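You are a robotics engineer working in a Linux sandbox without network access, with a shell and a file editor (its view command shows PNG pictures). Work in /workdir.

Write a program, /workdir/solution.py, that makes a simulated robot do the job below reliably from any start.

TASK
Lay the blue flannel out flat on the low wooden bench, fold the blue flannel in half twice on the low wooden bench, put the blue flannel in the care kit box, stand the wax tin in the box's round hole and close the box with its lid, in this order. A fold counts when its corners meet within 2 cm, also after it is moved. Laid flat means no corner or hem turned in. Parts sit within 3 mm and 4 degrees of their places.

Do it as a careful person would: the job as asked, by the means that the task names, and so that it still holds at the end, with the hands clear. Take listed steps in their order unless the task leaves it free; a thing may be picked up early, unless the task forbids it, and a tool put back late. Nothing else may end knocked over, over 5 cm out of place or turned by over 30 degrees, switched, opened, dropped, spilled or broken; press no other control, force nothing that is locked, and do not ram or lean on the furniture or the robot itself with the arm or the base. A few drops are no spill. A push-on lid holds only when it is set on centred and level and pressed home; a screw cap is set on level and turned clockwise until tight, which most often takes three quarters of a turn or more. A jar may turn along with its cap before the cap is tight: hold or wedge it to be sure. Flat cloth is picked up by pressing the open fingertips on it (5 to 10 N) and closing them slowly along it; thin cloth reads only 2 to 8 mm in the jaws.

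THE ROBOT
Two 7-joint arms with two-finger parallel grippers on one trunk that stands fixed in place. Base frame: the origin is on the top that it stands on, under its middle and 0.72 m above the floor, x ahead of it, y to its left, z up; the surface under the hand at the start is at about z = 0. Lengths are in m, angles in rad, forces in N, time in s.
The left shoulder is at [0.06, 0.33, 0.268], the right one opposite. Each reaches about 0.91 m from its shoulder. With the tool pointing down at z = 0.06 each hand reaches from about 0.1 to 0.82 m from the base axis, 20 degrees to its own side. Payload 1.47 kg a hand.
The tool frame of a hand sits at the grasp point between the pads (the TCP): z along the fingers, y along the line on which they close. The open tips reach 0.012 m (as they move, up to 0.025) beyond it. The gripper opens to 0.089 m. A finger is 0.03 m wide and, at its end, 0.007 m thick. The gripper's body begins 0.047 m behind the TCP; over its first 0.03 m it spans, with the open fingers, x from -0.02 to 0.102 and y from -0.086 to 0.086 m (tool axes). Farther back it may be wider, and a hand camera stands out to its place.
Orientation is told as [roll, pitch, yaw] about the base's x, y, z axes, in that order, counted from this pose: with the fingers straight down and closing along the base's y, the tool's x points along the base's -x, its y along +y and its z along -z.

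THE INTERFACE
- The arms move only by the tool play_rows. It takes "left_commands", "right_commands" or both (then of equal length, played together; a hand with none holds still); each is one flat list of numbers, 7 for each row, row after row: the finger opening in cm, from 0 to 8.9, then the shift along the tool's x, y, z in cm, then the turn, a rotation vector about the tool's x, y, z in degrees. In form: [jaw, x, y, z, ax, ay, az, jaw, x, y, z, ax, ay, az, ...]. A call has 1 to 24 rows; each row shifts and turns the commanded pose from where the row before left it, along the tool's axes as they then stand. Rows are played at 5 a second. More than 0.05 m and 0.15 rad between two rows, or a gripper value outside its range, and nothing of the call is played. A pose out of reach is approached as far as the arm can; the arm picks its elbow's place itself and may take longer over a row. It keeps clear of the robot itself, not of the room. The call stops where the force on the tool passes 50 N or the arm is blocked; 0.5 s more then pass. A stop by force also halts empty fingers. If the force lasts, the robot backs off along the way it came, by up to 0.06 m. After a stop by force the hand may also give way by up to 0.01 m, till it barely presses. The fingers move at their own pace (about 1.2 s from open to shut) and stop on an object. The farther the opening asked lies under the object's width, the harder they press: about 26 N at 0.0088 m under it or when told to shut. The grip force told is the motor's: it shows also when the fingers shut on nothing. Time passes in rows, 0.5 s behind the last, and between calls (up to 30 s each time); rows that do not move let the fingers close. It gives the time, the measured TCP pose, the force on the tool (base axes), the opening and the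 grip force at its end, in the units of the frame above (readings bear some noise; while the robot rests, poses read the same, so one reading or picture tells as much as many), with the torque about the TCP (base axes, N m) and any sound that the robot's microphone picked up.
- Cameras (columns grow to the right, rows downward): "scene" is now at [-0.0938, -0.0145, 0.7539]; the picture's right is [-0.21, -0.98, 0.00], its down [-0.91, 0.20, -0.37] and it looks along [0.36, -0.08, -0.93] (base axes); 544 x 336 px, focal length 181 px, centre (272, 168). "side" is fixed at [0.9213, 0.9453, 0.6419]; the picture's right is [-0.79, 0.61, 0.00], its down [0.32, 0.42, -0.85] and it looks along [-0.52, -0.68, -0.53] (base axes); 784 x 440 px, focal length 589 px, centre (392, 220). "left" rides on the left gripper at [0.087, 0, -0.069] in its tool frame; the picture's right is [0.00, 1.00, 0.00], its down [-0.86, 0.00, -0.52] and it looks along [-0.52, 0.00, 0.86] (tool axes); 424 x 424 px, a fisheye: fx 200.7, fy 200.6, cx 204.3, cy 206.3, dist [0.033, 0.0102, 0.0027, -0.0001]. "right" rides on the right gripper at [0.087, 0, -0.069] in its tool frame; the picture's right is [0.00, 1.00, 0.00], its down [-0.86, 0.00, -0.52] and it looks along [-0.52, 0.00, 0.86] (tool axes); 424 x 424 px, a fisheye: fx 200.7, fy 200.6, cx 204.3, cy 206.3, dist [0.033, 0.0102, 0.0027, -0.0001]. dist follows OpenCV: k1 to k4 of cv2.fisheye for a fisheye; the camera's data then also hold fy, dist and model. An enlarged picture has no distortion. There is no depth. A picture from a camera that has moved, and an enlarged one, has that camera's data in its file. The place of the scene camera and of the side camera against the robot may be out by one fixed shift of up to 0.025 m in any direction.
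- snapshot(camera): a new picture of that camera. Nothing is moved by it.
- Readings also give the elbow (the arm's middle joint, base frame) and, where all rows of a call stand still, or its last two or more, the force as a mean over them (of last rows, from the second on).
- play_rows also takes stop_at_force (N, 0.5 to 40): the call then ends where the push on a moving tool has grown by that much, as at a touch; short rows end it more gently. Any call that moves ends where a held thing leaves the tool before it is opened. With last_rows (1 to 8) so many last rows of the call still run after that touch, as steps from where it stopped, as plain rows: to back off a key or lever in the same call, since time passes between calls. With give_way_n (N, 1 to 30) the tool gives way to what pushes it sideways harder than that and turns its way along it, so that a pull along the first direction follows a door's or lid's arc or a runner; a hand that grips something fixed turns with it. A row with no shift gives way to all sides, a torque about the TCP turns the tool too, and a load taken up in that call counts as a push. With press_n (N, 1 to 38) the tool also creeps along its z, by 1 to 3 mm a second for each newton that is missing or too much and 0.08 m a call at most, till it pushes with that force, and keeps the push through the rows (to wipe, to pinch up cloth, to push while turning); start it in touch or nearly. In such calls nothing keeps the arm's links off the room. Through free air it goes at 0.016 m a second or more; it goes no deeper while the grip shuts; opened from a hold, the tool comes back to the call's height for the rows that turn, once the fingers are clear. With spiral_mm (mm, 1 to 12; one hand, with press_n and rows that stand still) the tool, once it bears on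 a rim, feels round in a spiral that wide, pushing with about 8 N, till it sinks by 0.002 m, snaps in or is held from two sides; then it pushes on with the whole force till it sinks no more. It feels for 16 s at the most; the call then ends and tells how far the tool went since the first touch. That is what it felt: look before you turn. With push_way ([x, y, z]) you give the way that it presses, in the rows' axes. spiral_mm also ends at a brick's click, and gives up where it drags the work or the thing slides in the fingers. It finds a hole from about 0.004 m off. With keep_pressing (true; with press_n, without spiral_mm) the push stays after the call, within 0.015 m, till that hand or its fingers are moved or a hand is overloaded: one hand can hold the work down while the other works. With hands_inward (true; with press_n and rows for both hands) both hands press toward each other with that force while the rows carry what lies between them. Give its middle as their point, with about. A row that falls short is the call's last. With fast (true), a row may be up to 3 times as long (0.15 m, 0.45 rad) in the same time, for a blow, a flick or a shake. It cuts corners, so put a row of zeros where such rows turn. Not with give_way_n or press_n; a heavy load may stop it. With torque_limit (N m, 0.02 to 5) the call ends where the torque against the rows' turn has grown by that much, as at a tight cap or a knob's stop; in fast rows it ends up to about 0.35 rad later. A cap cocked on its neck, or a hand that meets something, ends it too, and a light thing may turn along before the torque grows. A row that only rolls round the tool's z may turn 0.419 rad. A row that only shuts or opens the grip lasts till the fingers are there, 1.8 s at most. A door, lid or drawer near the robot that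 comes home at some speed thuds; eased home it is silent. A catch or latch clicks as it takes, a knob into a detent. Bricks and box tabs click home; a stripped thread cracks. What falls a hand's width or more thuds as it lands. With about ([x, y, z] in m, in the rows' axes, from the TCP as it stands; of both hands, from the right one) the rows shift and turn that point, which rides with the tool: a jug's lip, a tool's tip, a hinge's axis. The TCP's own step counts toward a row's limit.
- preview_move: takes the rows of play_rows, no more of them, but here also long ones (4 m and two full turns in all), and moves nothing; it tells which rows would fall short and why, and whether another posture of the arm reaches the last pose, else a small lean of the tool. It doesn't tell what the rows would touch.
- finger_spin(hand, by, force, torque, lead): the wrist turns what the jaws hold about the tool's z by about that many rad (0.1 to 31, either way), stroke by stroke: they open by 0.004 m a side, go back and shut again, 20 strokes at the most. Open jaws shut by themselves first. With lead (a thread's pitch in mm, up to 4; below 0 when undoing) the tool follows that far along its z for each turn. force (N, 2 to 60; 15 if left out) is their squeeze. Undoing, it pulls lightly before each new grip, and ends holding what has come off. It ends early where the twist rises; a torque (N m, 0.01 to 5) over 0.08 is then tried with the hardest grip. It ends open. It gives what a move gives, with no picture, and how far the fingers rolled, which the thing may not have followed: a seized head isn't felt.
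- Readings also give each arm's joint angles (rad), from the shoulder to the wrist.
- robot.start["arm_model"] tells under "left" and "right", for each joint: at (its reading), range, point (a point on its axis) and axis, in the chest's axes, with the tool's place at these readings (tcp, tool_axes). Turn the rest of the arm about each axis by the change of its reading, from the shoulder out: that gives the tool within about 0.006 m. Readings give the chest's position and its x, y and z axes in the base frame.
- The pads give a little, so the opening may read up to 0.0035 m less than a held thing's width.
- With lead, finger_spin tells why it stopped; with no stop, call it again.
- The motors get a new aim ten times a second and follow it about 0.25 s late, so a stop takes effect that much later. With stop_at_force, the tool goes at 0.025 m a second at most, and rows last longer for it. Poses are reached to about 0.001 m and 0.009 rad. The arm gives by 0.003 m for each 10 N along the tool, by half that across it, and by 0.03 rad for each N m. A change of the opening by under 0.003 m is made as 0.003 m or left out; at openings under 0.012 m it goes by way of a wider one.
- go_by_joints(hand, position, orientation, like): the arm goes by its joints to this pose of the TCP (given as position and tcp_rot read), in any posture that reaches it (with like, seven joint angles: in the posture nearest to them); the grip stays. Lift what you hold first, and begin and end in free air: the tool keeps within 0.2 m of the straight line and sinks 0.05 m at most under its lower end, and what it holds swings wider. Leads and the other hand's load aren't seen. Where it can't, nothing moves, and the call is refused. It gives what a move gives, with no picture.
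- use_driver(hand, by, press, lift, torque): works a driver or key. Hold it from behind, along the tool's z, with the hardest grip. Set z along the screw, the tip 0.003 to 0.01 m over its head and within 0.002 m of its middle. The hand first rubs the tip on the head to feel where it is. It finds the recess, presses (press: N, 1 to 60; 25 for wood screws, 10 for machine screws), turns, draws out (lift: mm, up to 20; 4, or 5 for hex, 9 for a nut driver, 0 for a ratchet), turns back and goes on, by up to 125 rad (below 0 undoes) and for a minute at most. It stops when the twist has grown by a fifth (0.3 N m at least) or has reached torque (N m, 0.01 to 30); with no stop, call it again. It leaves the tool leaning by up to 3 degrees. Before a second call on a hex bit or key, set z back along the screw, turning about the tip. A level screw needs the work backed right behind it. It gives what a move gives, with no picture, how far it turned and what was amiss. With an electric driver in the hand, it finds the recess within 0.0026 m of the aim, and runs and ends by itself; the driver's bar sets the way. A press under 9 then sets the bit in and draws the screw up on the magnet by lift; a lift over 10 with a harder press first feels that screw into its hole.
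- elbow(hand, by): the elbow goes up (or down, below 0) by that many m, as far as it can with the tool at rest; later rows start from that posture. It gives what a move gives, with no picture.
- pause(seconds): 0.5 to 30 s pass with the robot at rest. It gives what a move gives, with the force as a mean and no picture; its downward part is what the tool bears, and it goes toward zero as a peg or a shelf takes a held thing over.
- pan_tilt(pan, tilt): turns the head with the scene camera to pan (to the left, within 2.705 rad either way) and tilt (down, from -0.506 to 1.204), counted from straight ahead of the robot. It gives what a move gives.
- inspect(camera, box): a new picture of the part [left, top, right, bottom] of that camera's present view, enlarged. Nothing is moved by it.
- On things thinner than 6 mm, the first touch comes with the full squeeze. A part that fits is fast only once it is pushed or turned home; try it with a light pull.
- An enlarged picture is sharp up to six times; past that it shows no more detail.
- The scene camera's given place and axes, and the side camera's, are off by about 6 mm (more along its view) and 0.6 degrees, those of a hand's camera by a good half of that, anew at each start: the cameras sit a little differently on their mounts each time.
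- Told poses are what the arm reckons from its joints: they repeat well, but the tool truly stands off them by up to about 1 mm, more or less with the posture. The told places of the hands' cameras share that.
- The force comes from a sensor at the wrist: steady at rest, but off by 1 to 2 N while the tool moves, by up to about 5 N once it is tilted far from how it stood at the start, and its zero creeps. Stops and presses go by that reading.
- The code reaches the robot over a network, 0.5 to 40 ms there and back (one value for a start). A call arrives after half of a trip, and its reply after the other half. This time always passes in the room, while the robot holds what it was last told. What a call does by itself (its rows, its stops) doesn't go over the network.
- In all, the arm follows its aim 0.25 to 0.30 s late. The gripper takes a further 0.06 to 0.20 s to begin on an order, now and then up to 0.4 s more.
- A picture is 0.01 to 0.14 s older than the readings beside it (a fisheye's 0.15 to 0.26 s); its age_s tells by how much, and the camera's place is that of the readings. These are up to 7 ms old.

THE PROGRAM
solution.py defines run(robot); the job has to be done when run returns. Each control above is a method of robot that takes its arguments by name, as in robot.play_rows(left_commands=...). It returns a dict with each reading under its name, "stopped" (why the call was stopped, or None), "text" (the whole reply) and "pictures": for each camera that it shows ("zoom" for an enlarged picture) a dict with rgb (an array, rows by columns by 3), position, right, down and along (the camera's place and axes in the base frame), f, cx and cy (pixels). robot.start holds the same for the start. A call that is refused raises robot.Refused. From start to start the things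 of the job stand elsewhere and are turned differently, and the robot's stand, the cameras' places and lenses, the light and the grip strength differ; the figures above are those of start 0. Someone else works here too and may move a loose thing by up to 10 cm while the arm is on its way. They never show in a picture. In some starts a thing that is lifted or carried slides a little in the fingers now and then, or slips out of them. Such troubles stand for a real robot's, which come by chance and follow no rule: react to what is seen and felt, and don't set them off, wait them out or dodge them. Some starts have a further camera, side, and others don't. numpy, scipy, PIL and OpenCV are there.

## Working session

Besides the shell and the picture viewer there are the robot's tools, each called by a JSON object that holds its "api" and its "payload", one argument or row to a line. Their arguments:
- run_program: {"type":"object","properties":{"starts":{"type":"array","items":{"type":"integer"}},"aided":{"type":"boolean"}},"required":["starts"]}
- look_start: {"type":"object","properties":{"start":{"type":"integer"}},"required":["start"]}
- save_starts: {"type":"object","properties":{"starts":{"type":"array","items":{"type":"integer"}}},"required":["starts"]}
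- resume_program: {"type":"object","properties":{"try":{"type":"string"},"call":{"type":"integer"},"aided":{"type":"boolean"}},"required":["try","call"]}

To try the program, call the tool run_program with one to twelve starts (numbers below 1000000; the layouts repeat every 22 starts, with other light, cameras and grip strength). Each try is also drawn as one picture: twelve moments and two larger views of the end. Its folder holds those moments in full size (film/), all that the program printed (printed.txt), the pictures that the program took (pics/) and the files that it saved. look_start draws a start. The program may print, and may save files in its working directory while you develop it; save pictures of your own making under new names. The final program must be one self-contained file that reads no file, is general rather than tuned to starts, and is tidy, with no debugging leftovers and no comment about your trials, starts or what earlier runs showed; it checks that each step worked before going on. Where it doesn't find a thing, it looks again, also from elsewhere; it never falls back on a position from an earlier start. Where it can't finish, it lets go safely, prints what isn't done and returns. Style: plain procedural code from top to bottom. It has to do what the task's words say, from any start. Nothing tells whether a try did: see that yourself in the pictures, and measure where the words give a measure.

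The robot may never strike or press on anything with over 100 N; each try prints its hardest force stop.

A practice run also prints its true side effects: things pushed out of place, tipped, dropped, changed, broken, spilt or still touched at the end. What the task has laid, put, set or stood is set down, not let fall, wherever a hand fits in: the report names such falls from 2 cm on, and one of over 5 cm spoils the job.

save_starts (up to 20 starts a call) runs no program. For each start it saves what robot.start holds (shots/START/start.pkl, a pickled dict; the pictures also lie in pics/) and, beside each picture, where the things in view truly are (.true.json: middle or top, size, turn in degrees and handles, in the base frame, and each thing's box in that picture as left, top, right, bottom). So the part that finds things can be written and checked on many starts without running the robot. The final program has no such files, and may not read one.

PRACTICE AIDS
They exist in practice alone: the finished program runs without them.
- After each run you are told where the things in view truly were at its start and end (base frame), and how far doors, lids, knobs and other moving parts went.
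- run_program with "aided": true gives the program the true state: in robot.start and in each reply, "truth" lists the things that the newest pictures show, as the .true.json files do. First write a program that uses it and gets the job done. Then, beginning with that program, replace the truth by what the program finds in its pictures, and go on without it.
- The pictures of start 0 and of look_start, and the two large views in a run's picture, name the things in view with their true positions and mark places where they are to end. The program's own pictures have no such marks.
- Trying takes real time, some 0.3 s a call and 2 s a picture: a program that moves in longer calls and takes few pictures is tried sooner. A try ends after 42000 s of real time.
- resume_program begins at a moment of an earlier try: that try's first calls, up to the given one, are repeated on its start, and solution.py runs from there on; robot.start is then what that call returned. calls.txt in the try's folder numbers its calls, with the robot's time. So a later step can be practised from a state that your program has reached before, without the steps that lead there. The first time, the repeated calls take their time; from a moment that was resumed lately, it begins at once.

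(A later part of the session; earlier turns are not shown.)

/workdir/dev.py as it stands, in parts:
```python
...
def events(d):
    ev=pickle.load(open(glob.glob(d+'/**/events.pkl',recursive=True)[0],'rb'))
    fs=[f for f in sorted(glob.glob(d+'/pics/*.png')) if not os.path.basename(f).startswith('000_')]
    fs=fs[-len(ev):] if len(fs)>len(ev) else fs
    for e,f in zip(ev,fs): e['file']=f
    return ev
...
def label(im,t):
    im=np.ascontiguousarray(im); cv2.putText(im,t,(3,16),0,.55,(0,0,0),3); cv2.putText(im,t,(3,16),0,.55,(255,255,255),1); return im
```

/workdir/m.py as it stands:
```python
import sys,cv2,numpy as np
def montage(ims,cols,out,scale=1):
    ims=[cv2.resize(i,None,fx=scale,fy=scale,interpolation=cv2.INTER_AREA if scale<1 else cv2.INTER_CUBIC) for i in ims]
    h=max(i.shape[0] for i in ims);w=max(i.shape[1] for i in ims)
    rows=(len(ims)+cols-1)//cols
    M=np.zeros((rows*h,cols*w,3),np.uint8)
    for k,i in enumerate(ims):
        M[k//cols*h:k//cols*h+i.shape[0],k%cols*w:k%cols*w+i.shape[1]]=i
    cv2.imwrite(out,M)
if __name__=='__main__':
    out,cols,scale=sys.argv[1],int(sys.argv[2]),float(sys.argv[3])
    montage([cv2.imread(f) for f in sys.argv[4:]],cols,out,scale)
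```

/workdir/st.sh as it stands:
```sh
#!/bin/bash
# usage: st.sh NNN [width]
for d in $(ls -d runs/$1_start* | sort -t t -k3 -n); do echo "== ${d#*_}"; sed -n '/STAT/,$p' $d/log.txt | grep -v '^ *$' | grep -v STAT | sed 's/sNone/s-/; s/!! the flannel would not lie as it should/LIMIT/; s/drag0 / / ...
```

```bash
cd /workdir; ./st.sh 070 250
```

```text
== start132
 30s s- a0.29 [ 60 109] o0.28 z56: (l2* r3) tease l2(60,26):70 
 57s s- a0.36 [ 95 105] o0.37 z50: (l2* r3) (60,56)z0.2 l2.5 (60,60)z-0.3 r6.8 span257 
 124s s- a0.98 D26/20 [282 282 287 292] o0.97 z18: hem0 302 lx:37/rx:37 
 145s s0 a1.00 D14/16 [287 288 294 295] o0.99 z7: diag 13 in45 pull12.3 
 165s s0 a0.99 D-11/-9 [286 290 294 295] o0.98 z8: way-80 turn-37 share1.0 l3.2/r2.9 sym-129,-131,124,133 l3.2/r2.9 
 205s s1 a0.52 [2 3] o0.51 z12: hem l axis9 far-301 l(z0.0 Fz12.5 Fo-1.9 inner0.51) r(z-0.3 Fz11.7 Fo-1.3 inner0.60) 
    pressed w41.0/40.7 top12 0(-6 -0 z1) 1(-301 -4 z1) 2(-300 -1 z8) 3(-3 1 z2) l8.6/r2.9 
    taken w8.6/2.9 top24 0(-11 -1 z1) 1(-275 -5 z1) 2(-277 -5 z24) 3(-9 0 z2) 
    lifted w8.6/2.9 top39 0(-10 -1 z1) 1(-269 -7 z16) 2(-268 -3 z39) 3(-8 0 z2) 
    over w8.6/2.9 top121 0(-11 -1 z1) 1(-145 -45 z29) 2(-120 -2 z121) 3(-9 0 z2) 
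    down w8.6/2.9 top38 0(-11 -0 z1) 1(-107 -43 z8) 2(-33 -2 z38) 3(-8 1 z2) 
    released w24.1/24.1 top27 0(-11 -0 z1) 1(-103 -41 z6) 2(3 -1 z9) 3(-8 2 z2) 
    wiped w53.6/54.0 top26 0(-10 0 z1) 1(-89 -54 z7) 2(5 -0 z1) 3(-8 2 z2) 
    left w53.3/52.9 top23 0(-10 4 z1) 1(-86 -51 z5) 2(5 4 z8) 3(-9 6 z2) 
 243s s2 a0.27 [106] o0.27 z23: L158 0(15 13 z1) 1(-61 -42 z5) 2(30 14 z8) 3(16 15 z2) l4.3 
    scooped w4.3 top25 0(14 12 z1) 1(-62 -39 z5) 2(31 11 z8) 3(17 15 z2) 
    lifted w4.0 top53 0(15 13 z1) 1(-63 -39 z17) 2(31 11 z8) 3(17 15 z2) 
 271s s3 a0.25 [25] o0.24 z35: L152 0(-1 5 z6) 1(0 -12 z25) 2(3 2 z12) 3(-2 5 z8)
== start134
 31s s- a0.28 [ 89 100] o0.28 z64: (l2* r3)drag11 tease l2(22,24):70 tease r3(60,44):60 share0.99 
 67s s- a0.31 [91 99] o0.31 z49: (l2* r0) tease l2(44,16):70 tease r0(60,26):70 share0.44 
 98s s- a0.35 [113 121 176 200] o0.35 z45: (l2* r3) (42,16)z2.8 tease l2(42,16):62 
 131s s- a0.44 [120 139 192 231] o0.43 z42: (l2* r1)drag21 (46,60)z0.6 l2.8 (28,16)z5.2 tease r1(28,16):70 (lx* r1) (60,16)z5.5 tease r1(60,16):70 (lx* r1) (60,54)z4.6 tease r1(60,54):70 (lx* r1) (60,60)z0.1 r3.2 span241 LIMIT
== start136
 30s s- a0.30 [101 109] o0.30 z57: (l2* r3) tease l2(60,50):70 
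 58s s- a0.38 [107 112] o0.38 z46: (l2* r3) (60,48)z0.5 l2.4 (60,60)z-0.2 r2.7 span251 
 122s s- a0.97 D13/16 [269 285 286 290] o0.95 z16: hem0 300 lx:45/rx:45 
 146s s0 a0.99 D20/20 [284 287 292 294] o0.98 z8: diag 13 in45 pull13.5 
 169s s0 a0.99 D-7/-6 [286 289 292 292] o0.98 z9: diag 13 in45 pull5.0 
 190s s0 a0.99 D-8/-7 [286 290 292 293] o0.98 z9: way-77 turn-30 share1.0 l2.7/r2.7 sym-130,-131,124,130 l2.7/r2.7 
 233s s1 a0.52 [2 3] o0.52 z10: hem l axis13 far-299 l(z0.6 Fz11.1 Fo-1.8 inner0.70) r(z-0.8 Fz9.4 Fo-1.4 inner0.66) 
    pressed w40.8/40.8 top9 0(-3 -3 z1) 1(-298 -4 z1) 2(-297 0 z9) 3(-4 -2 z2) l5.6/r4.0 
    taken w5.6/4.0 top19 0(-8 -7 z1) 1(-271 -4 z1) 2(-272 1 z6) 3(-7 -6 z2) 
    lifted w5.2/2.4 top35 0(-2 -8 z1) 1(-265 -3 z16) 2(-264 3 z23) 3(-2 -7 z2) 
    over w5.2/2.4 top117 0(-2 -8 z1) 1(-119 -3 z98) 2(-118 2 z104) 3(-2 -7 z2) 
    down w5.2/2.4 top33 0(-1 -8 z1) 1(-32 -3 z14) 2(-31 2 z20) 3(-1 -6 z2) 
    released w24.4/24.4 top25 0(-1 -8 z1) 1(-9 -3 z21) 2(2 4 z19) 3(0 -6 z3) 
    wiped w53.6/52.8 top22 0(-0 -8 z1) 1(8 -1 z3) 2(13 3 z2) 3(1 -7 z1) 
    left w53.2/52.4 top22 0(1 -7 z1) 1(4 1 z14) 2(11 4 z11) 3(2 -6 z3) 
 273s s2 a0.28 [19] o0.28 z22: L159 0(-4 -5 z1) 1(-1 3 z14) 2(7 6 z11) 3(-2 -4 z3) !! could not measure the box 
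 303s s2 a0.28 [19] o0.28 z22: L159 0(-4 -5 z1) 1(-1 3 z14) 2(7 6 z11) 3(-2 -4 z3) l4.0 
    scooped w4.0 top30 0(-4 -5 z1) 1(-0 2 z15) 2(8 7 z11) 3(-3 -4 z3) 
    lifted w3.6 top54 0(-4 -6 z1) 1(-0 3 z15) 2(7 6 z12) 3(-3 -3 z3) 
 329s s3 a0.27 [27] o0.26 z27: L168 0(5 -8 z6) 1(-10 8 z22) 2(-0 8 z21) 3(6 -8 z8)
== start137
 31s s- a0.28 [ 76 111] o0.28 z54: (l2* r3)drag35 tease r3(60,32):46 
 68s s- a0.31 [ 49 112] o0.31 z54: (l2* r3) (60,46)z-0.2 l2.7 (56,60)z0.8 r2.7 span245 
 140s s- a0.97 D19/15 [279 284 289 290] o0.96 z16: hem0 289 lx:35/rx:35 
 161s s0 a1.00 D23/20 [287 291 293 293] o0.99 z8: diag 13 in45 pull13.4 
 185s s0 a0.99 D-5/-7 [289 290 290 292] o0.97 z7: diag 13 in45 pull4.9 
 206s s0 a0.99 D-6/-6 [291 291 291 292] o0.98 z7: way-94 turn-45 share0.6 !! the hands have no room to fold 
 223s s0 a0.99 D-6/-7 [291 291 291 292] o0.98 z7: way-94 turn-45 share0.6 !! the hands have no room to fold 
 238s s0 a0.99 D-6/-8 [291 291 291 292] o0.98 z7: !! the flannel doesn't lie neatly
== start140
 31s s- a0.33 [ 95 110] o0.33 z54: (l2* r3) tease l2(60,32):57 
 58s s- a0.37 [108 113] o0.37 z52: (l2* r3) (60,38)z0.4 l2.9 (60,60)z-0.1 r2.9 span262 
 133s s- a0.93 D32/22 [262 280 288 294] o0.91 z28: hem0 293 lx:55/rx:55 
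 159s s- a1.00 D32/21 [283 286 288 289] o0.99 z11: diag 13 in45 pull13.7 
 180s s- a0.98 D6/-4 [277 284 290 290] o0.96 z11: hem1 290 lx:31/rx:31 
 199s s- a0.98 D4/-6 [273 283 292 295] o0.96 z11: hem2 288 lx:32/rx:32 
 221s s- a0.96 D18/11 [266 290 291 291] o0.95 z12: (l1* r0) (60,60)z0.1 l2.9 (60,60)z0.0 r2.5 span257 LIMIT
== start141
 26s s- a0.30 [ 95 109] o0.30 z62: (l2* r3)drag25 tease l2(38,32):70 
 52s s- a0.36 [106 108] o0.36 z47: (l2* r3) (60,56)z0.4 l2.9 (60,60)z-0.3 r2.4 span257 
 117s s- a0.98 D23/19 [280 286 288 293] o0.97 z13: hem0 301 lx:20/rx:40 
 141s s0 a1.00 D19/18 [287 288 294 296] o0.99 z7: diag 13 in45 pull12.9 
 160s s0 a1.00 D-5/-7 [287 291 293 295] o0.98 z8: way-79 turn-37 share1.0 l2.9/r2.9 sym-128,-131,127,131 l2.9/r2.9 
 202s s1 a0.52 [1 5] o0.52 z12: hem l axis11 far-302 l(z0.2 Fz11.2 Fo-1.8 inner0.70) r(z-0.3 Fz11.2 Fo-1.2 inner0.55) 
    pressed w40.3/40.3 top11 0(-6 1 z1) 1(-302 -6 z1) 2(-302 1 z9) 3(-5 2 z2) l5.5/r2.4 
    taken w5.5/2.4 top20 0(-9 2 z1) 1(-275 -6 z1) 2(-275 1 z6) 3(-8 3 z2) 
    lifted w5.3/2.4 top36 0(-9 2 z1) 1(-267 -4 z17) 2(-266 3 z23) 3(-8 2 z2) 
    over w5.3/2.4 top119 0(-9 2 z1) 1(-121 -4 z99) 2(-121 4 z105) 3(-8 2 z2) 
    down w5.3/2.4 top34 0(-8 2 z1) 1(-30 -4 z14) 2(-30 3 z20) 3(-7 5 z3) 
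    released w24.0/24.5 top22 0(-8 2 z1) 1(-9 -4 z22) 2(7 1 z18) 3(-7 5 z2) 
    wiped w53.5/53.3 top18 0(-7 2 z1) 1(8 -3 z2) 2(16 1 z1) 3(-6 4 z2) 
    left w53.3/52.3 top18 0(-7 2 z1) 1(6 -1 z14) 2(13 1 z11) 3(-6 5 z3) 
 239s s2 a0.28 [23] o0.28 z18: L161 0(-9 1 z1) 1(4 -3 z14) 2(12 -0 z11) 3(-7 3 z3) l7.2 
    scooped w7.2 top40 0(-10 -0 z1) 1(5 -2 z14) 2(14 -0 z10) 3(-9 2 z3) 
    lifted w6.0 top55 0(-7 2 z1) 1(2 -5 z16) 2(10 -2 z13) 3(-5 5 z2) 
 266s s3 a0.27 [21] o0.26 z31: L157 0(0 5 z6) 1(-5 -5 z24) 2(6 -5 z20) 3(-1 5 z8)
== start145
 29s s- a0.29 [ 98 117] o0.28 z55: (l2* r3)drag39 tease l2(60,24):70 tease r3(60,44):70 share0.64 
 62s s- a0.36 [110 125 142 206] o0.36 z56: (l2* r3) (52,46)z0.0 l2.8 (60,60)z-0.4 r2.8 span267 
 131s s- a0.95 D17/12 [270 283 288 296] o0.93 z16: hem0 307 lx:48/rx:48 
 152s s- a0.99 D11/11 [280 290 294 297] o0.99 z11: hem1 280 lx:37/rx:37 
 173s s0 a1.00 D10/9 [294 294 297 298] o0.99 z7: diag 13 in45 pull9.9 
 193s s0 a0.99 D-10/-9 [294 294 296 296] o0.99 z6: way-79 turn-37 share1.0 l3.2/r2.8 sym-130,-132,130,132 l2.8/r2.8 
 234s s1 a0.52 [2 3] o0.52 z12: hem l axis11 far-302 l(z0.0 Fz12.1 Fo-1.8 inner0.50) r(z-1.0 Fz11.7 Fo-2.8 inner0.68) 
    pressed w40.9/41.3 top11 0(-5 -0 z1) 1(-303 -1 z1) 2(-300 3 z11) 3(-4 2 z2) l7.7/r3.8 
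    taken w7.7/3.8 top18 0(-10 -1 z1) 1(-276 -4 z1) 2(-278 3 z12) 3(-8 0 z2) 
    lifted w8.0/3.8 top35 0(-6 -3 z1) 1(-269 -2 z18) 2(-269 5 z30) 3(-4 -0 z2) 
    over w8.0/3.8 top117 0(-6 -3 z1) 1(-123 -4 z99) 2(-122 4 z111) 3(-4 -0 z2) 
    down w8.0/3.8 top34 0(-6 -3 z1) 1(-33 -5 z16) 2(-33 1 z28) 3(-4 -0 z2) 
    released w24.1/24.1 top21 0(-6 -2 z1) 1(-5 -4 z21) 2(9 1 z12) 3(-4 1 z2) 
    wiped w53.6/53.6 top20 0(-5 -3 z1) 1(9 -4 z3) 2(11 -0 z1) 3(-3 -1 z1) 
    left w52.8/52.8 top19 0(-4 -2 z1) 1(6 -2 z15) 2(13 2 z7) 3(-1 0 z3) 
 273s s2 a0.27 [18] o0.27 z19: L157 0(-7 -2 z1) 1(3 -2 z15) 2(9 3 z7) 3(-5 1 z3) l6.3 
    scooped w6.3 top26 0(-8 -2 z1) 1(4 -2 z15) 2(9 3 z8) 3(-5 1 z3) 
    lifted w4.9 top54 0(-5 -1 z1) 1(1 -2 z15) 2(8 1 z8) 3(-4 2 z3) 
 303s s3 a0.25 [17] o0.25 z28: L150 0(1 1 z6) 1(-3 -4 z22) 2(2 -0 z16) 3(0 3 z9)
== start146
 29s s- a0.34 [104 117] o0.34 z57: (l2* rx)drag217 (60,60)z-0.4 l2.3 (lx* r3) (60,60)z0.1 r2.9 span257 
 114s s- a0.98 D10/11 [269 284 290 292] o0.95 z16: hem0 305 lx:42/rx:42 
 138s s0 a1.00 D18/18 [289 290 292 295] o0.98 z6: diag 13 in45 pull12.8 
 160s s0 a0.98 D-7/-7 [287 290 290 292] o0.97 z7: way-62 turn-15 share1.0 l3.2/r2.9 sym-130,-130,126,129 l2.9/r2.9 
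 200s s1 a0.52 [2 5] o0.51 z10: hem l axis28 far-300 l(z4.2 Fz12.3 Fo-3.2 inner-0.40) r(z-0.1 Fz10.7 Fo-1.4 inner0.54) 
    pressed w40.0/41.2 top10 0(-4 1 z1) 1(-299 -4 z1) 2(-299 1 z1) 3(-3 0 z3) l6.1/r4.3 
    taken w6.1/4.3 top19 0(-8 -1 z1) 1(-273 -4 z1) 2(-274 2 z5) 3(-8 -1 z3) 
    lifted w4.9/4.3 top34 0(-6 -2 z1) 1(-265 -2 z16) 2(-264 4 z22) 3(-6 -2 z3) 
    over w4.9/4.3 top116 0(-6 -2 z1) 1(-118 -2 z98) 2(-118 4 z104) 3(-6 -2 z3) 
    down w4.9/4.3 top33 0(-6 -1 z1) 1(-31 -5 z14) 2(-31 2 z20) 3(-5 -1 z3) 
    released w24.1/24.4 top21 0(-6 -1 z1) 1(-8 -1 z21) 2(6 3 z17) 3(-5 -1 z3) 
    wiped w52.8/50.8 top22 0(-4 -3 z1) 1(9 -3 z2) 2(14 1 z1) 3(-3 -2 z2) 
    left w52.5/52.8 top20 0(-2 -1 z1) 1(6 0 z15) 2(14 4 z11) 3(-1 -1 z3) 
 242s s2 a0.28 [20] o0.27 z20: L161 0(-7 -1 z1) 1(2 -0 z15) 2(10 3 z11) 3(-5 -2 z3) l4.1 
    scooped w4.1 top27 0(-9 -2 z1) 1(3 -0 z15) 2(11 4 z11) 3(-5 -1 z3) 
    lifted w4.1 top62 0(-5 -2 z1) 1(-1 1 z15) 2(8 4 z11) 3(-2 -2 z3) 
 271s s3 a0.26 [21] o0.25 z35: L162 0(5 -3 z6) 1(-8 2 z22) 2(0 5 z22) 3(3 -4 z8)
== start149
 29s s- a0.30 [ 89 103] o0.30 z50: (l2* r3)drag47 tease l2(60,22):70 tease r3(60,16):62 share0.82 
 64s s- a0.38 [119 128 170 222] o0.38 z53: (l2* rx)drag164 tease l2(60,20):70 
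 90s s- a0.45 [108 146 214 235] o0.46 z51: (l2* r3) (60,60)z-0.5 l2.9 (60,60)z0.9 r2.9 span262 
 163s s- a0.95 D12/16 [268 282 289 295] o0.94 z16: hem0 303 lx:44/rx:44 
 187s s0 a0.99 D12/14 [288 289 294 296] o0.99 z6: diag 13 in45 pull11.5 
 208s s0 a0.99 D-8/-8 [287 291 293 294] o0.97 z7: way-75 turn-30 share1.0 l2.9/r2.9 sym-131,-131,126,131 l2.9/r2.9 
 250s s1 a0.52 [3 6] o0.51 z11: hem l axis15 far-299 l(z-0.3 Fz12.1 Fo-2.2 inner0.67) r(z0.3 Fz12.1 Fo-2.3 inner0.55) 
    pressed w40.3/40.9 top10 0(-7 -1 z1) 1(-303 -5 z1) 2(-302 0 z6) 3(-6 1 z2) l6.5/r8.8 
    taken w6.5/8.8 top19 0(-11 -1 z1) 1(-273 -6 z1) 2(-273 -1 z7) 3(-9 1 z2) 
    lifted w4.3/8.8 top37 0(-7 -1 z1) 1(-266 -3 z17) 2(-265 3 z24) 3(-6 0 z2) 
    over w4.3/8.8 top117 0(-7 -1 z1) 1(-118 -5 z98) 2(-118 0 z105) 3(-6 0 z2) 
    down w4.3/8.8 top34 0(-6 -2 z1) 1(-32 -6 z15) 2(-32 1 z21) 3(-2 0 z3) 
    released w23.6/23.6 top29 0(-5 -1 z1) 1(-9 -6 z23) 2(3 -0 z21) 3(-2 1 z2) 
    wiped w53.6/53.6 top21 0(-5 -1 z1) 1(7 -3 z3) 2(13 0 z1) 3(-2 0 z1) 
    left w53.3/52.7 top19 0(-4 -1 z1) 1(3 -1 z15) 2(12 1 z12) 3(-2 2 z3) 
 289s s2 a0.27 [20] o0.27 z19: L159 0(-6 -1 z1) 1(1 -1 z15) 2(10 1 z12) 3(-4 2 z3) l10.8 
    scooped w10.8 top24 0(-7 -1 z1) 1(1 -2 z15) 2(10 2 z12) 3(-4 1 z3) 
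    lifted w10.8 top54 0(-5 -1 z1) 1(-7 2 z15) 2(13 -0 z13) 3(-1 -0 z3) 
 317s s3 a0.26 [23] o0.27 z31: L161 0(1 1 z6) 1(-13 -2 z22) 2(8 -3 z24) 3(5 3 z8)
== start150
 29s s- a0.30 [ 83 107] o0.30 z64: (l2* r3) tease l2(60,30):70 tease r3(60,40):70 share0.66 refused 
 64s s- a0.36 [ 97 112] o0.36 z55: (l2* r3) (48,50)z-0.8 l2.7 (60,40)z-0.6 r2.3 span267 
 132s s- a0.96 D17/18 [281 284 284 293] o0.95 z15: hem0 303 lx:38/rx:38 
 155s s0 a0.99 D15/18 [283 290 292 294] o0.98 z10: diag 13 in45 pull12.8 
 175s s0 a0.99 D-7/-6 [289 290 292 293] o0.97 z8: diag 13 in45 pull5.1 
 196s s0 a0.99 D-8/-6 [289 290 293 294] o0.98 z8: way-82 turn-37 share1.0 l3.0/r2.7 sym-128,-132,125,133 l3.0/r2.7 
 237s s1 a0.51 [2 5] o0.51 z11: hem l axis9 far-300 l(z-0.1 Fz10.7 Fo-1.4 inner0.72) r(z-1.1 Fz10.3 Fo-1.9 inner0.65) 
    pressed w40.3/40.3 top11 0(-5 1 z1) 1(-301 -3 z1) 2(-301 2 z8) 3(-4 1 z3) l5.3/r4.9 
    taken w5.3/4.9 top20 0(-9 -1 z1) 1(-272 -8 z1) 2(-272 -0 z5) 3(-8 -0 z3) 
    lifted w4.9/3.0 top36 0(-9 -1 z1) 1(-264 -6 z17) 2(-265 4 z22) 3(-8 -0 z3) 
    over w4.9/3.0 top118 0(-9 -1 z1) 1(-119 -8 z99) 2(-120 2 z104) 3(-8 -0 z3) 
    down w4.9/3.0 top34 0(-1 -1 z1) 1(-30 -9 z15) 2(-31 0 z20) 3(1 -1 z3) 
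    released w23.9/23.9 top19 0(-0 -1 z1) 1(5 -16 z19) 2(28 -5 z10) 3(2 -1 z3) 
    wiped w53.2/53.2 top17 0(0 -3 z1) 1(9 -12 z15) 2(29 -7 z12) 3(2 -2 z2) 
    left w52.4/52.8 top18 0(1 -2 z1) 1(10 -14 z18) 2(30 -5 z9) 3(3 -1 z3) 
 281s s2 a0.28 [30] o0.28 z18: L166 0(-10 3 z1) 1(-1 -8 z18) 2(19 1 z9) 3(-8 5 z3) l2.7 
    scooped w2.7 top41 0(-10 4 z1) 1(-0 -9 z18) 2(19 2 z10) 3(-9 4 z3) 
    lifted w2.7 top54 0(-9 3 z1) 1(-0 -9 z18) 2(19 2 z10) 3(-10 4 z3) 
 310s s3 a0.27 [21] o0.26 z36: L159 0(1 -0 z6) 1(-7 -7 z25) 2(9 6 z20) 3(-3 1 z7)
== start151
 26s s- a0.29 [ 79 113] o0.30 z62: (l2* r3)drag33 (60,60)z-0.2 l2.7 (60,58)z0.0 r2.7 span257 
 98s s- a0.96 D24/16 [277 283 288 290] o0.95 z15: hem0 304 lx:42/rx:42 
 119s s0 a0.99 D14/14 [286 287 295 296] o0.99 z7: diag 13 in45 pull11.5 
 139s s0 a1.00 D-4/-5 [288 292 296 297] o0.99 z8: diag 13 in45 pull5.4 
 160s s0 a1.00 D-4/-6 [288 293 295 296] o0.99 z7: way-80 turn-37 share1.0 l2.7/r2.7 sym-129,-130,125,132 l2.7/r2.7 
 204s s1 a0.52 [2 4] o0.52 z11: hem l axis10 far-300 l(z-0.3 Fz11.9 Fo-2.3 inner0.57) r(z-0.7 Fz11.2 Fo-1.7 inner0.59) 
    pressed w40.7/40.3 top11 0(-6 -1 z1) 1(-302 -4 z1) 2(-301 1 z11) 3(-5 0 z2) l7.2/r4.9 
    taken w7.2/4.9 top20 0(-9 -2 z1) 1(-274 -4 z1) 2(-276 0 z14) 3(-8 -1 z2) 
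    lifted w6.8/4.6 top36 0(-9 -2 z1) 1(-267 -2 z17) 2(-267 4 z32) 3(-7 -1 z2) 
    over w6.8/4.6 top117 0(-9 -2 z1) 1(-120 -3 z98) 2(-120 3 z113) 3(-7 -1 z2) 
    down w6.8/4.6 top33 0(-8 -3 z1) 1(-33 -4 z15) 2(-33 3 z29) 3(-6 -2 z3) 
    released w23.6/23.6 top21 0(-8 -3 z1) 1(-10 -5 z21) 2(7 1 z12) 3(-6 -1 z3) 
    wiped w53.6/53.6 top21 0(-8 -3 z1) 1(4 -4 z2) 2(8 1 z1) 3(-6 -2 z2) 
    left w53.2/53.2 top19 0(-7 -3 z1) 1(3 -2 z14) 2(9 2 z9) 3(-5 -1 z3) 
 244s s2 a0.28 [19] o0.27 z19: L158 0(-7 -2 z1) 1(3 -1 z14) 2(9 3 z9) 3(-5 0 z3) l4.6 
    scooped w4.6 top27 0(-8 -2 z1) 1(4 -2 z15) 2(10 3 z9) 3(-6 0 z3) 
    lifted w4.2 top55 0(-4 -3 z1) 1(0 -1 z15) 2(7 4 z9) 3(-3 -0 z3) 
 271s s3 a0.26 [19] o0.26 z32: L158 0(3 -4 z6) 1(-6 1 z22) 2(1 6 z15) 3(2 -3 z8)
== start153
 30s s- a0.28 [ 68 113] o0.28 z51: (l2* r3)drag40 (56,54)z0.3 l2.3 (60,52)z0.5 r3.6 span245 
 94s s- a0.96 D27/33 [277 278 279 289] o0.94 z15: hem0 284 lx:41/rx:41 
 116s s0 a1.00 D20/19 [287 290 293 293] o0.98 z8: diag 13 in45 pull13.2 
 136s s0 a0.98 D-7/-5 [288 289 291 291] o0.98 z8: diag 13 in45 pull5.3 
 155s s0 a0.99 D-8/-8 [288 288 292 292] o0.98 z8: way-76 turn-30 share1.0 l3.2/r2.3 sym-128,-130,126,131 l2.7/r2.3 
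 195s s1 a0.52 [4 6] o0.51 z12: hem l axis14 far-298 l(z0.4 Fz11.1 Fo-2.1 inner0.66) r(z-0.4 Fz10.7 Fo-1.1 inner0.52) 
    pressed w41.2/40.3 top11 0(-3 1 z1) 1(-298 -1 z1) 2(-298 6 z9) 3(-4 0 z5) l4.8/r4.8 
    taken w4.8/4.8 top20 0(-8 4 z1) 1(-271 -3 z1) 2(-272 4 z6) 3(-8 2 z5) 
    lifted w4.8/3.2 top35 0(-6 3 z1) 1(-263 -0 z15) 2(-263 7 z22) 3(-7 3 z5) 
    over w4.8/3.2 top118 0(-6 3 z1) 1(-119 -3 z98) 2(-119 5 z105) 3(-7 3 z5) 
    down w4.8/3.2 top35 0(-7 5 z1) 1(-33 -4 z15) 2(-31 4 z21) 3(-7 5 z6) 
    released w23.5/23.9 top20 0(-7 5 z1) 1(-8 -3 z20) 2(4 4 z16) 3(-7 5 z4) 
    wiped w53.1/53.6 top20 0(-6 4 z1) 1(9 -2 z2) 2(11 5 z1) 3(-6 4 z2) 
    left w52.7/53.1 top19 0(-6 5 z1) 1(5 0 z16) 2(9 6 z12) 3(-6 5 z4) 
 234s s2 a0.28 [19] o0.27 z19: L158 0(-6 1 z1) 1(4 -4 z16) 2(9 2 z12) 3(-6 1 z4) l5.3 
    scooped w5.3 top36 0(-7 1 z1) 1(4 -4 z16) 2(9 1 z12) 3(-6 2 z4) 
    lifted w4.8 top59 0(-5 2 z1) 1(1 -4 z17) 2(8 -1 z12) 3(-5 2 z4) 
 262s s3 a0.26 [22] o0.25 z25: L153 0(1 4 z6) 1(-6 -4 z25) 2(4 -1 z22) 3(2 2 z9)
```

```bash
cd /workdir; grep -h -o "STAT box[-0-9.]*" runs/070_*/log.txt | tr '\n' ' '; ls -d runs/070_* | tr '\n' ' '; python3 - <<'EOF'
exec(open('/workdir/dev.py').read())
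ims=[]
for s in (132,145,151,136,141,150):
    row=[]
    for e in events('runs/070_start%d'%s):
        if e['camera']=='left' and e['tag'] in('flap pressed','flap taken','flap lifted','flap over','flap down','flap released'):
            im=cv2.imread(e['file']); im=(255*(im/255.)**0.7).astype(np.uint8); h=im.shape[0]
            im=im[int(h*.25):int(h*.95),int(h*.15):int(h*.85)]
            row.append(label(cv2.resize(im,(260,260),interpolation=cv2.INTER_AREA),'%d %s'%(s,e['tag'])))
    ims.append(np.hstack(row[:6]))
cv2.imwrite('/tmp/a.png',np.vstack(ims))
EOF
```

```text
STAT box0.015 STAT box-0.02 STAT box-0.02 STAT box-0.02 STAT box0.015 STAT box-0.02 STAT box-0.02 STAT box0.015 STAT box0.015 STAT box-0.02 STAT box0.015 STAT box-0.02 runs/070_start132 runs/070_start134 runs/070_start136 runs/070_start137 runs/070_start140 runs/070_start141 runs/070_start145 runs/070_start146 runs/070_start149 runs/070_start150 runs/070_start151 runs/070_start153 
```

View /tmp/a.png

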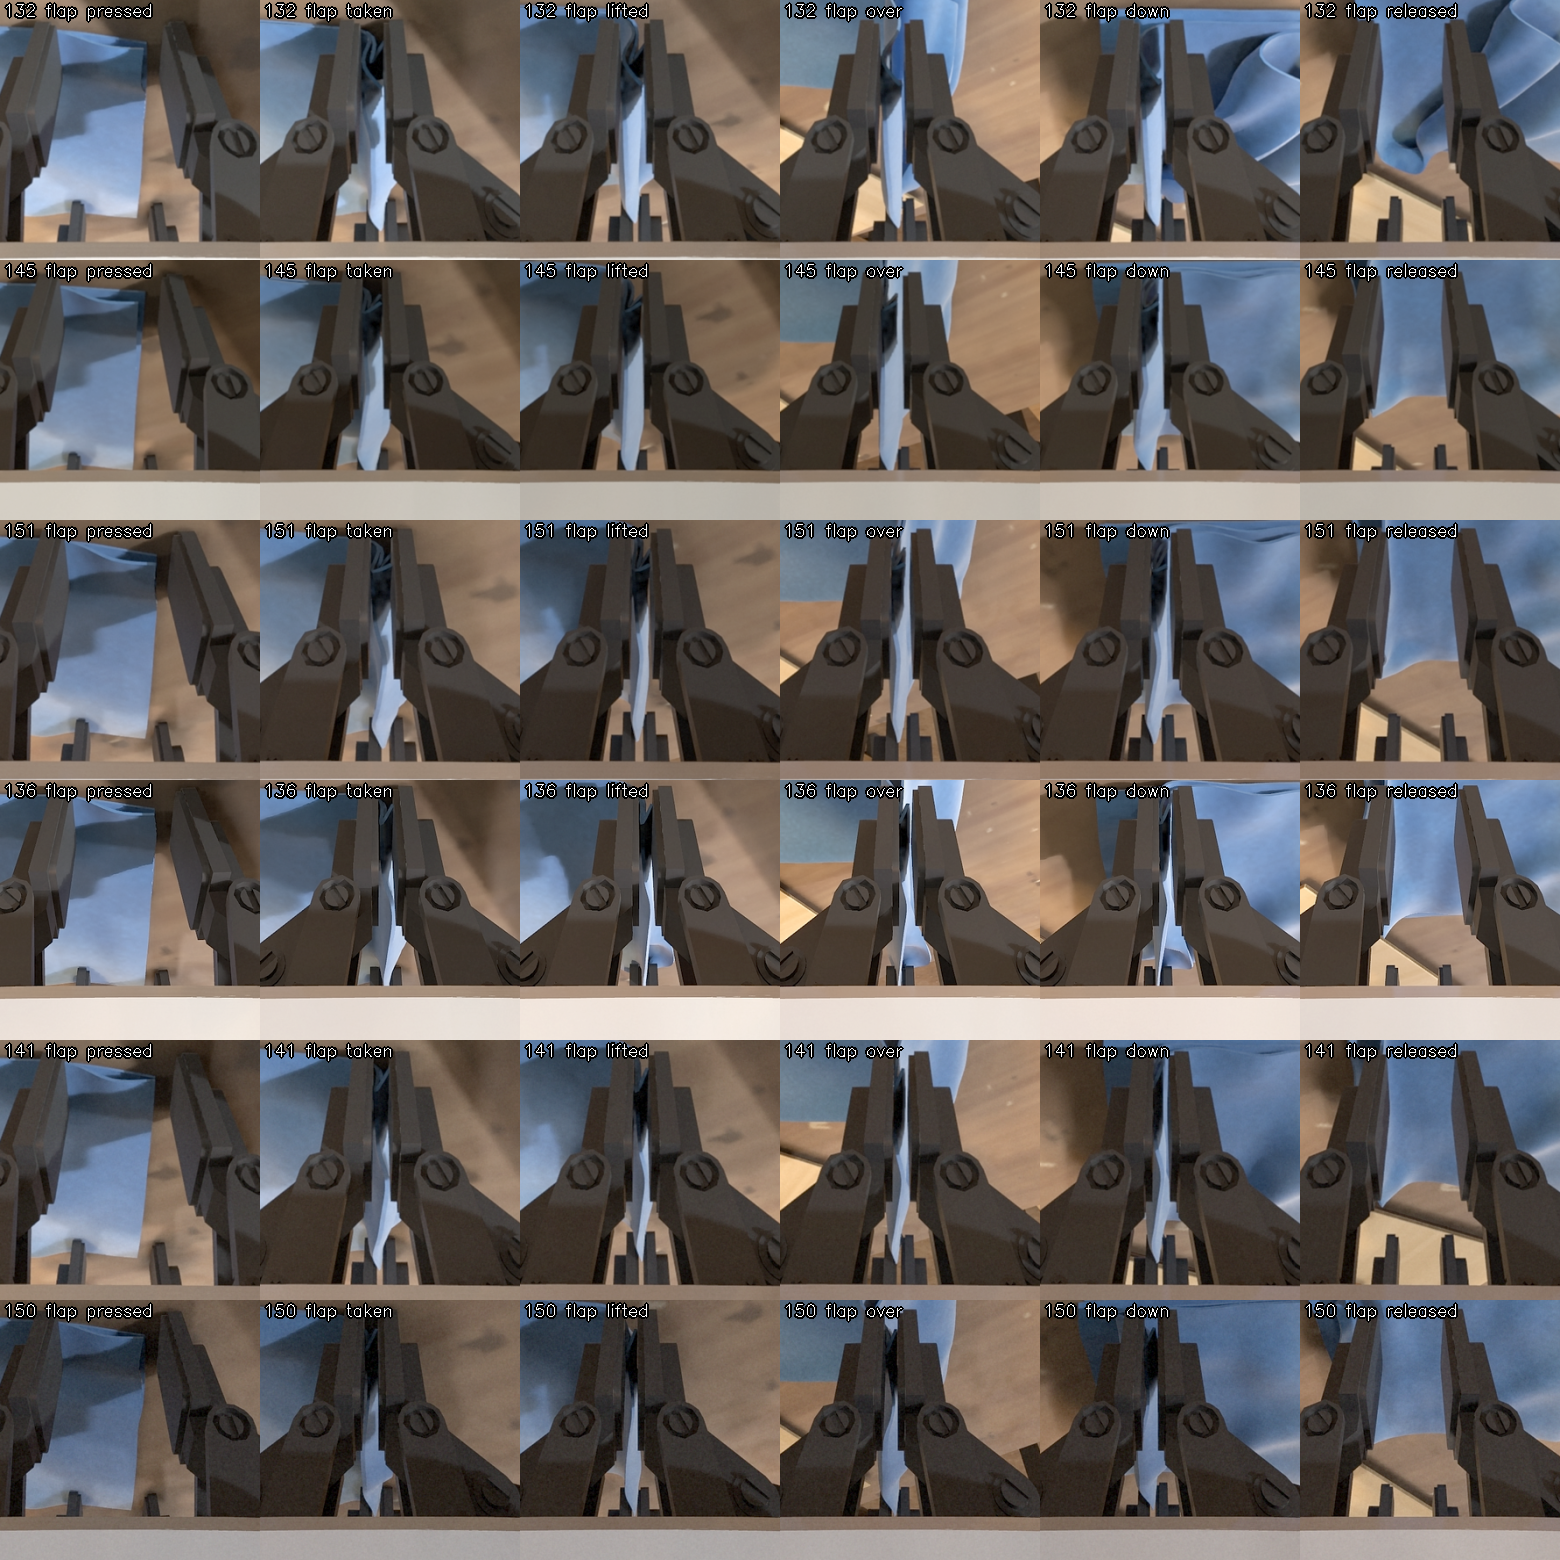

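```bash
cd /workdir; python3 - <<'EOF'
exec(open('/workdir/dev.py').read())
ims=[]
for s in (146,149,151,136,141,145,150,153):
    for e in events('runs/070_start%d'%s):
        if e['camera']=='left' and e['tag'] in('draw scooped','draw lifted'):
            im=cv2.imread(e['file']); im=(255*(im/255.)**0.7).astype(np.uint8); h=im.shape[0]
            ims.append(label(cv2.resize(im,(350,350),interpolation=cv2.INTER_AREA),'%d %s'%(s,e['tag'])))
cv2.imwrite('/tmp/a.png',np.vstack([np.hstack(ims[k:k+4]) for k in range(0,16,4)]))
EOF
grep -n "could not measure" -B22 runs/070_start136/log.txt | grep -v "^.*File\|^[0-9]*-    " | cut -c1-200 | head -30; grep -n "landing" runs/070_start137/log.txt | cut -c1-200
```

```text
71-[ 277.9  1679] fit [0.7355 0.2564 5.4961 0.044  0.     0.    ] 99 176 bias -0.47 scatter 0.59
72-[ 277.9  1679] check box box share 0.52 err mm [49.5  2.4] deg 89.9 z 0.044 [0. 0.] true [0.686, 0.254, 0.022] 0
73-[ 280.0  1684] rough [0.688  0.2539 0.0147] 0.6854495
74-[ 280.0  1684] fit [0.6857 0.2554 0.7826 0.044  0.     0.    ] 174 174 bias 0.02 scatter 0.59
75-[ 280.0  1684] check box box share 0.90 err mm [-0.3  1.4] deg -0.2 z 0.044 [0. 0.] true [0.686, 0.254, 0.022] 0
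76-[ 282.2  1691] rough [0.7332 0.2629 0.0147] 0.59059477
77-[ 282.2  1691] fit [0.7357 0.2549 5.493  0.044  0.     0.    ] 111 176 bias -0.36 scatter 0.63
78-[ 282.2  1691] check box box share 0.53 err mm [49.7  0.9] deg 89.7 z 0.044 [0. 0.] true [0.686, 0.254, 0.022] 0
79-[ 284.5  1697] rough [0.6882 0.2524 0.0147] 0.63035893
80-[ 284.5  1697] fit [0.6858 0.2557 0.782  0.044  0.     0.    ] 140 140 bias -0.16 scatter 0.42
81-[ 284.5  1697] check box box share 0.96 err mm [-0.2  1.7] deg -0.2 z 0.044 [0. 0.] true [0.686, 0.254, 0.022] 0
82-[ 286.7  1704] rough [0.7383 0.2632 0.0147] 0.626075
83-[ 286.7  1704] fit [0.7356 0.2555 5.4945 0.044  0.     0.    ] 106 176 bias -0.41 scatter 0.58
84-[ 286.7  1704] check box box share 0.55 err mm [49.6  1.5] deg 89.8 z 0.044 [0. 0.] true [0.686, 0.254, 0.022] 0
85-[ 286.7  1704] Traceback (most recent call last):
93:    raise Trouble("could not measure the " + name)
94:<run_path>.Trouble: could not measure the box
--
106-[ 305.9  1767] rough [0.6891 0.2526 0.0147] 0.7932993
107-[ 305.9  1767] fit [0.6858 0.255  0.7819 0.044  0.     0.    ] 176 176 bias 0.28 scatter 0.69
108-[ 305.9  1767] check box box share 0.83 err mm [-0.2  1. ] deg -0.2 z 0.044 [0. 0.] true [0.686, 0.254, 0.022] 0
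109-[ 315.0  1838] bite left [ 0.3812  0.0293  0.0031 -4.5274 -0.0177  0.0567  0.    ] F [1.6, 0.8, 7.2] w 0.004 28.3 q [0.696, 0.288, 0.037, 2.328, 0.079, 0.559, -0.721]
110-[ 329.3  2049] shape share 0.268 [0.1362 0.1441 0.1457 0.1669] rect 0.151 0.168 gap 0.0092
111-[ 329.3  2049] seen 3 true [[0.623, 0.216, 0.006], [0.622, 0.238, 0.022], [0.615, 0.231, 0.021], [0.623, 0.215, 0.008]] 0.26 0.027
112-[ 329.3  2049] STAT box-0.02 
113- 30s sNone a0.30 [101 109] o0.30 z57: pair(l2* r3)drag0 tease l2(60,50):70 
114- 58s sNone a0.38 [107 112] o0.38 z46: pair(l2* r3)drag0 (60,48)z0.5 l2.4 (60,60)z-0.2 r2.7 span251 
115- 122s sNone a0.97 D13/16 [269 285 286 290] o0.95 z16: hem0 300 lx:45/rx:45 
116- 146s s0 a0.99 D20/20 [284 287 292 294] o0.98 z8: diag 13 in45 pull13.5 
117- 169s s0 a0.99 D-7/-6 [286 289 292 292] o0.98 z9: diag 13 in45 pull5.0 
27:[ 161.2   938] landing [0.4  0.03] way -92 turn -45 [-0.0221  0.125  -0.0204] 0.049
31:[ 184.7  1041] landing [0.42 0.01] way -94 turn -45 [-0.0215  0.1297 -0.022 ] 0.049
35:[ 205.7  1132] landing [0.43 0.  ] way -94 turn -45 [-0.0224  0.13   -0.02  ] 0.049
36:[ 205.7  1133] landing [0.43 0.  ] way -94 turn -45 [-0.0224  0.13   -0.02  ] 0.049
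55:[ 222.7  1173] landing [0.43 0.  ] way -94 turn -45 [-0.0231  0.1302 -0.0206] 0.049
```

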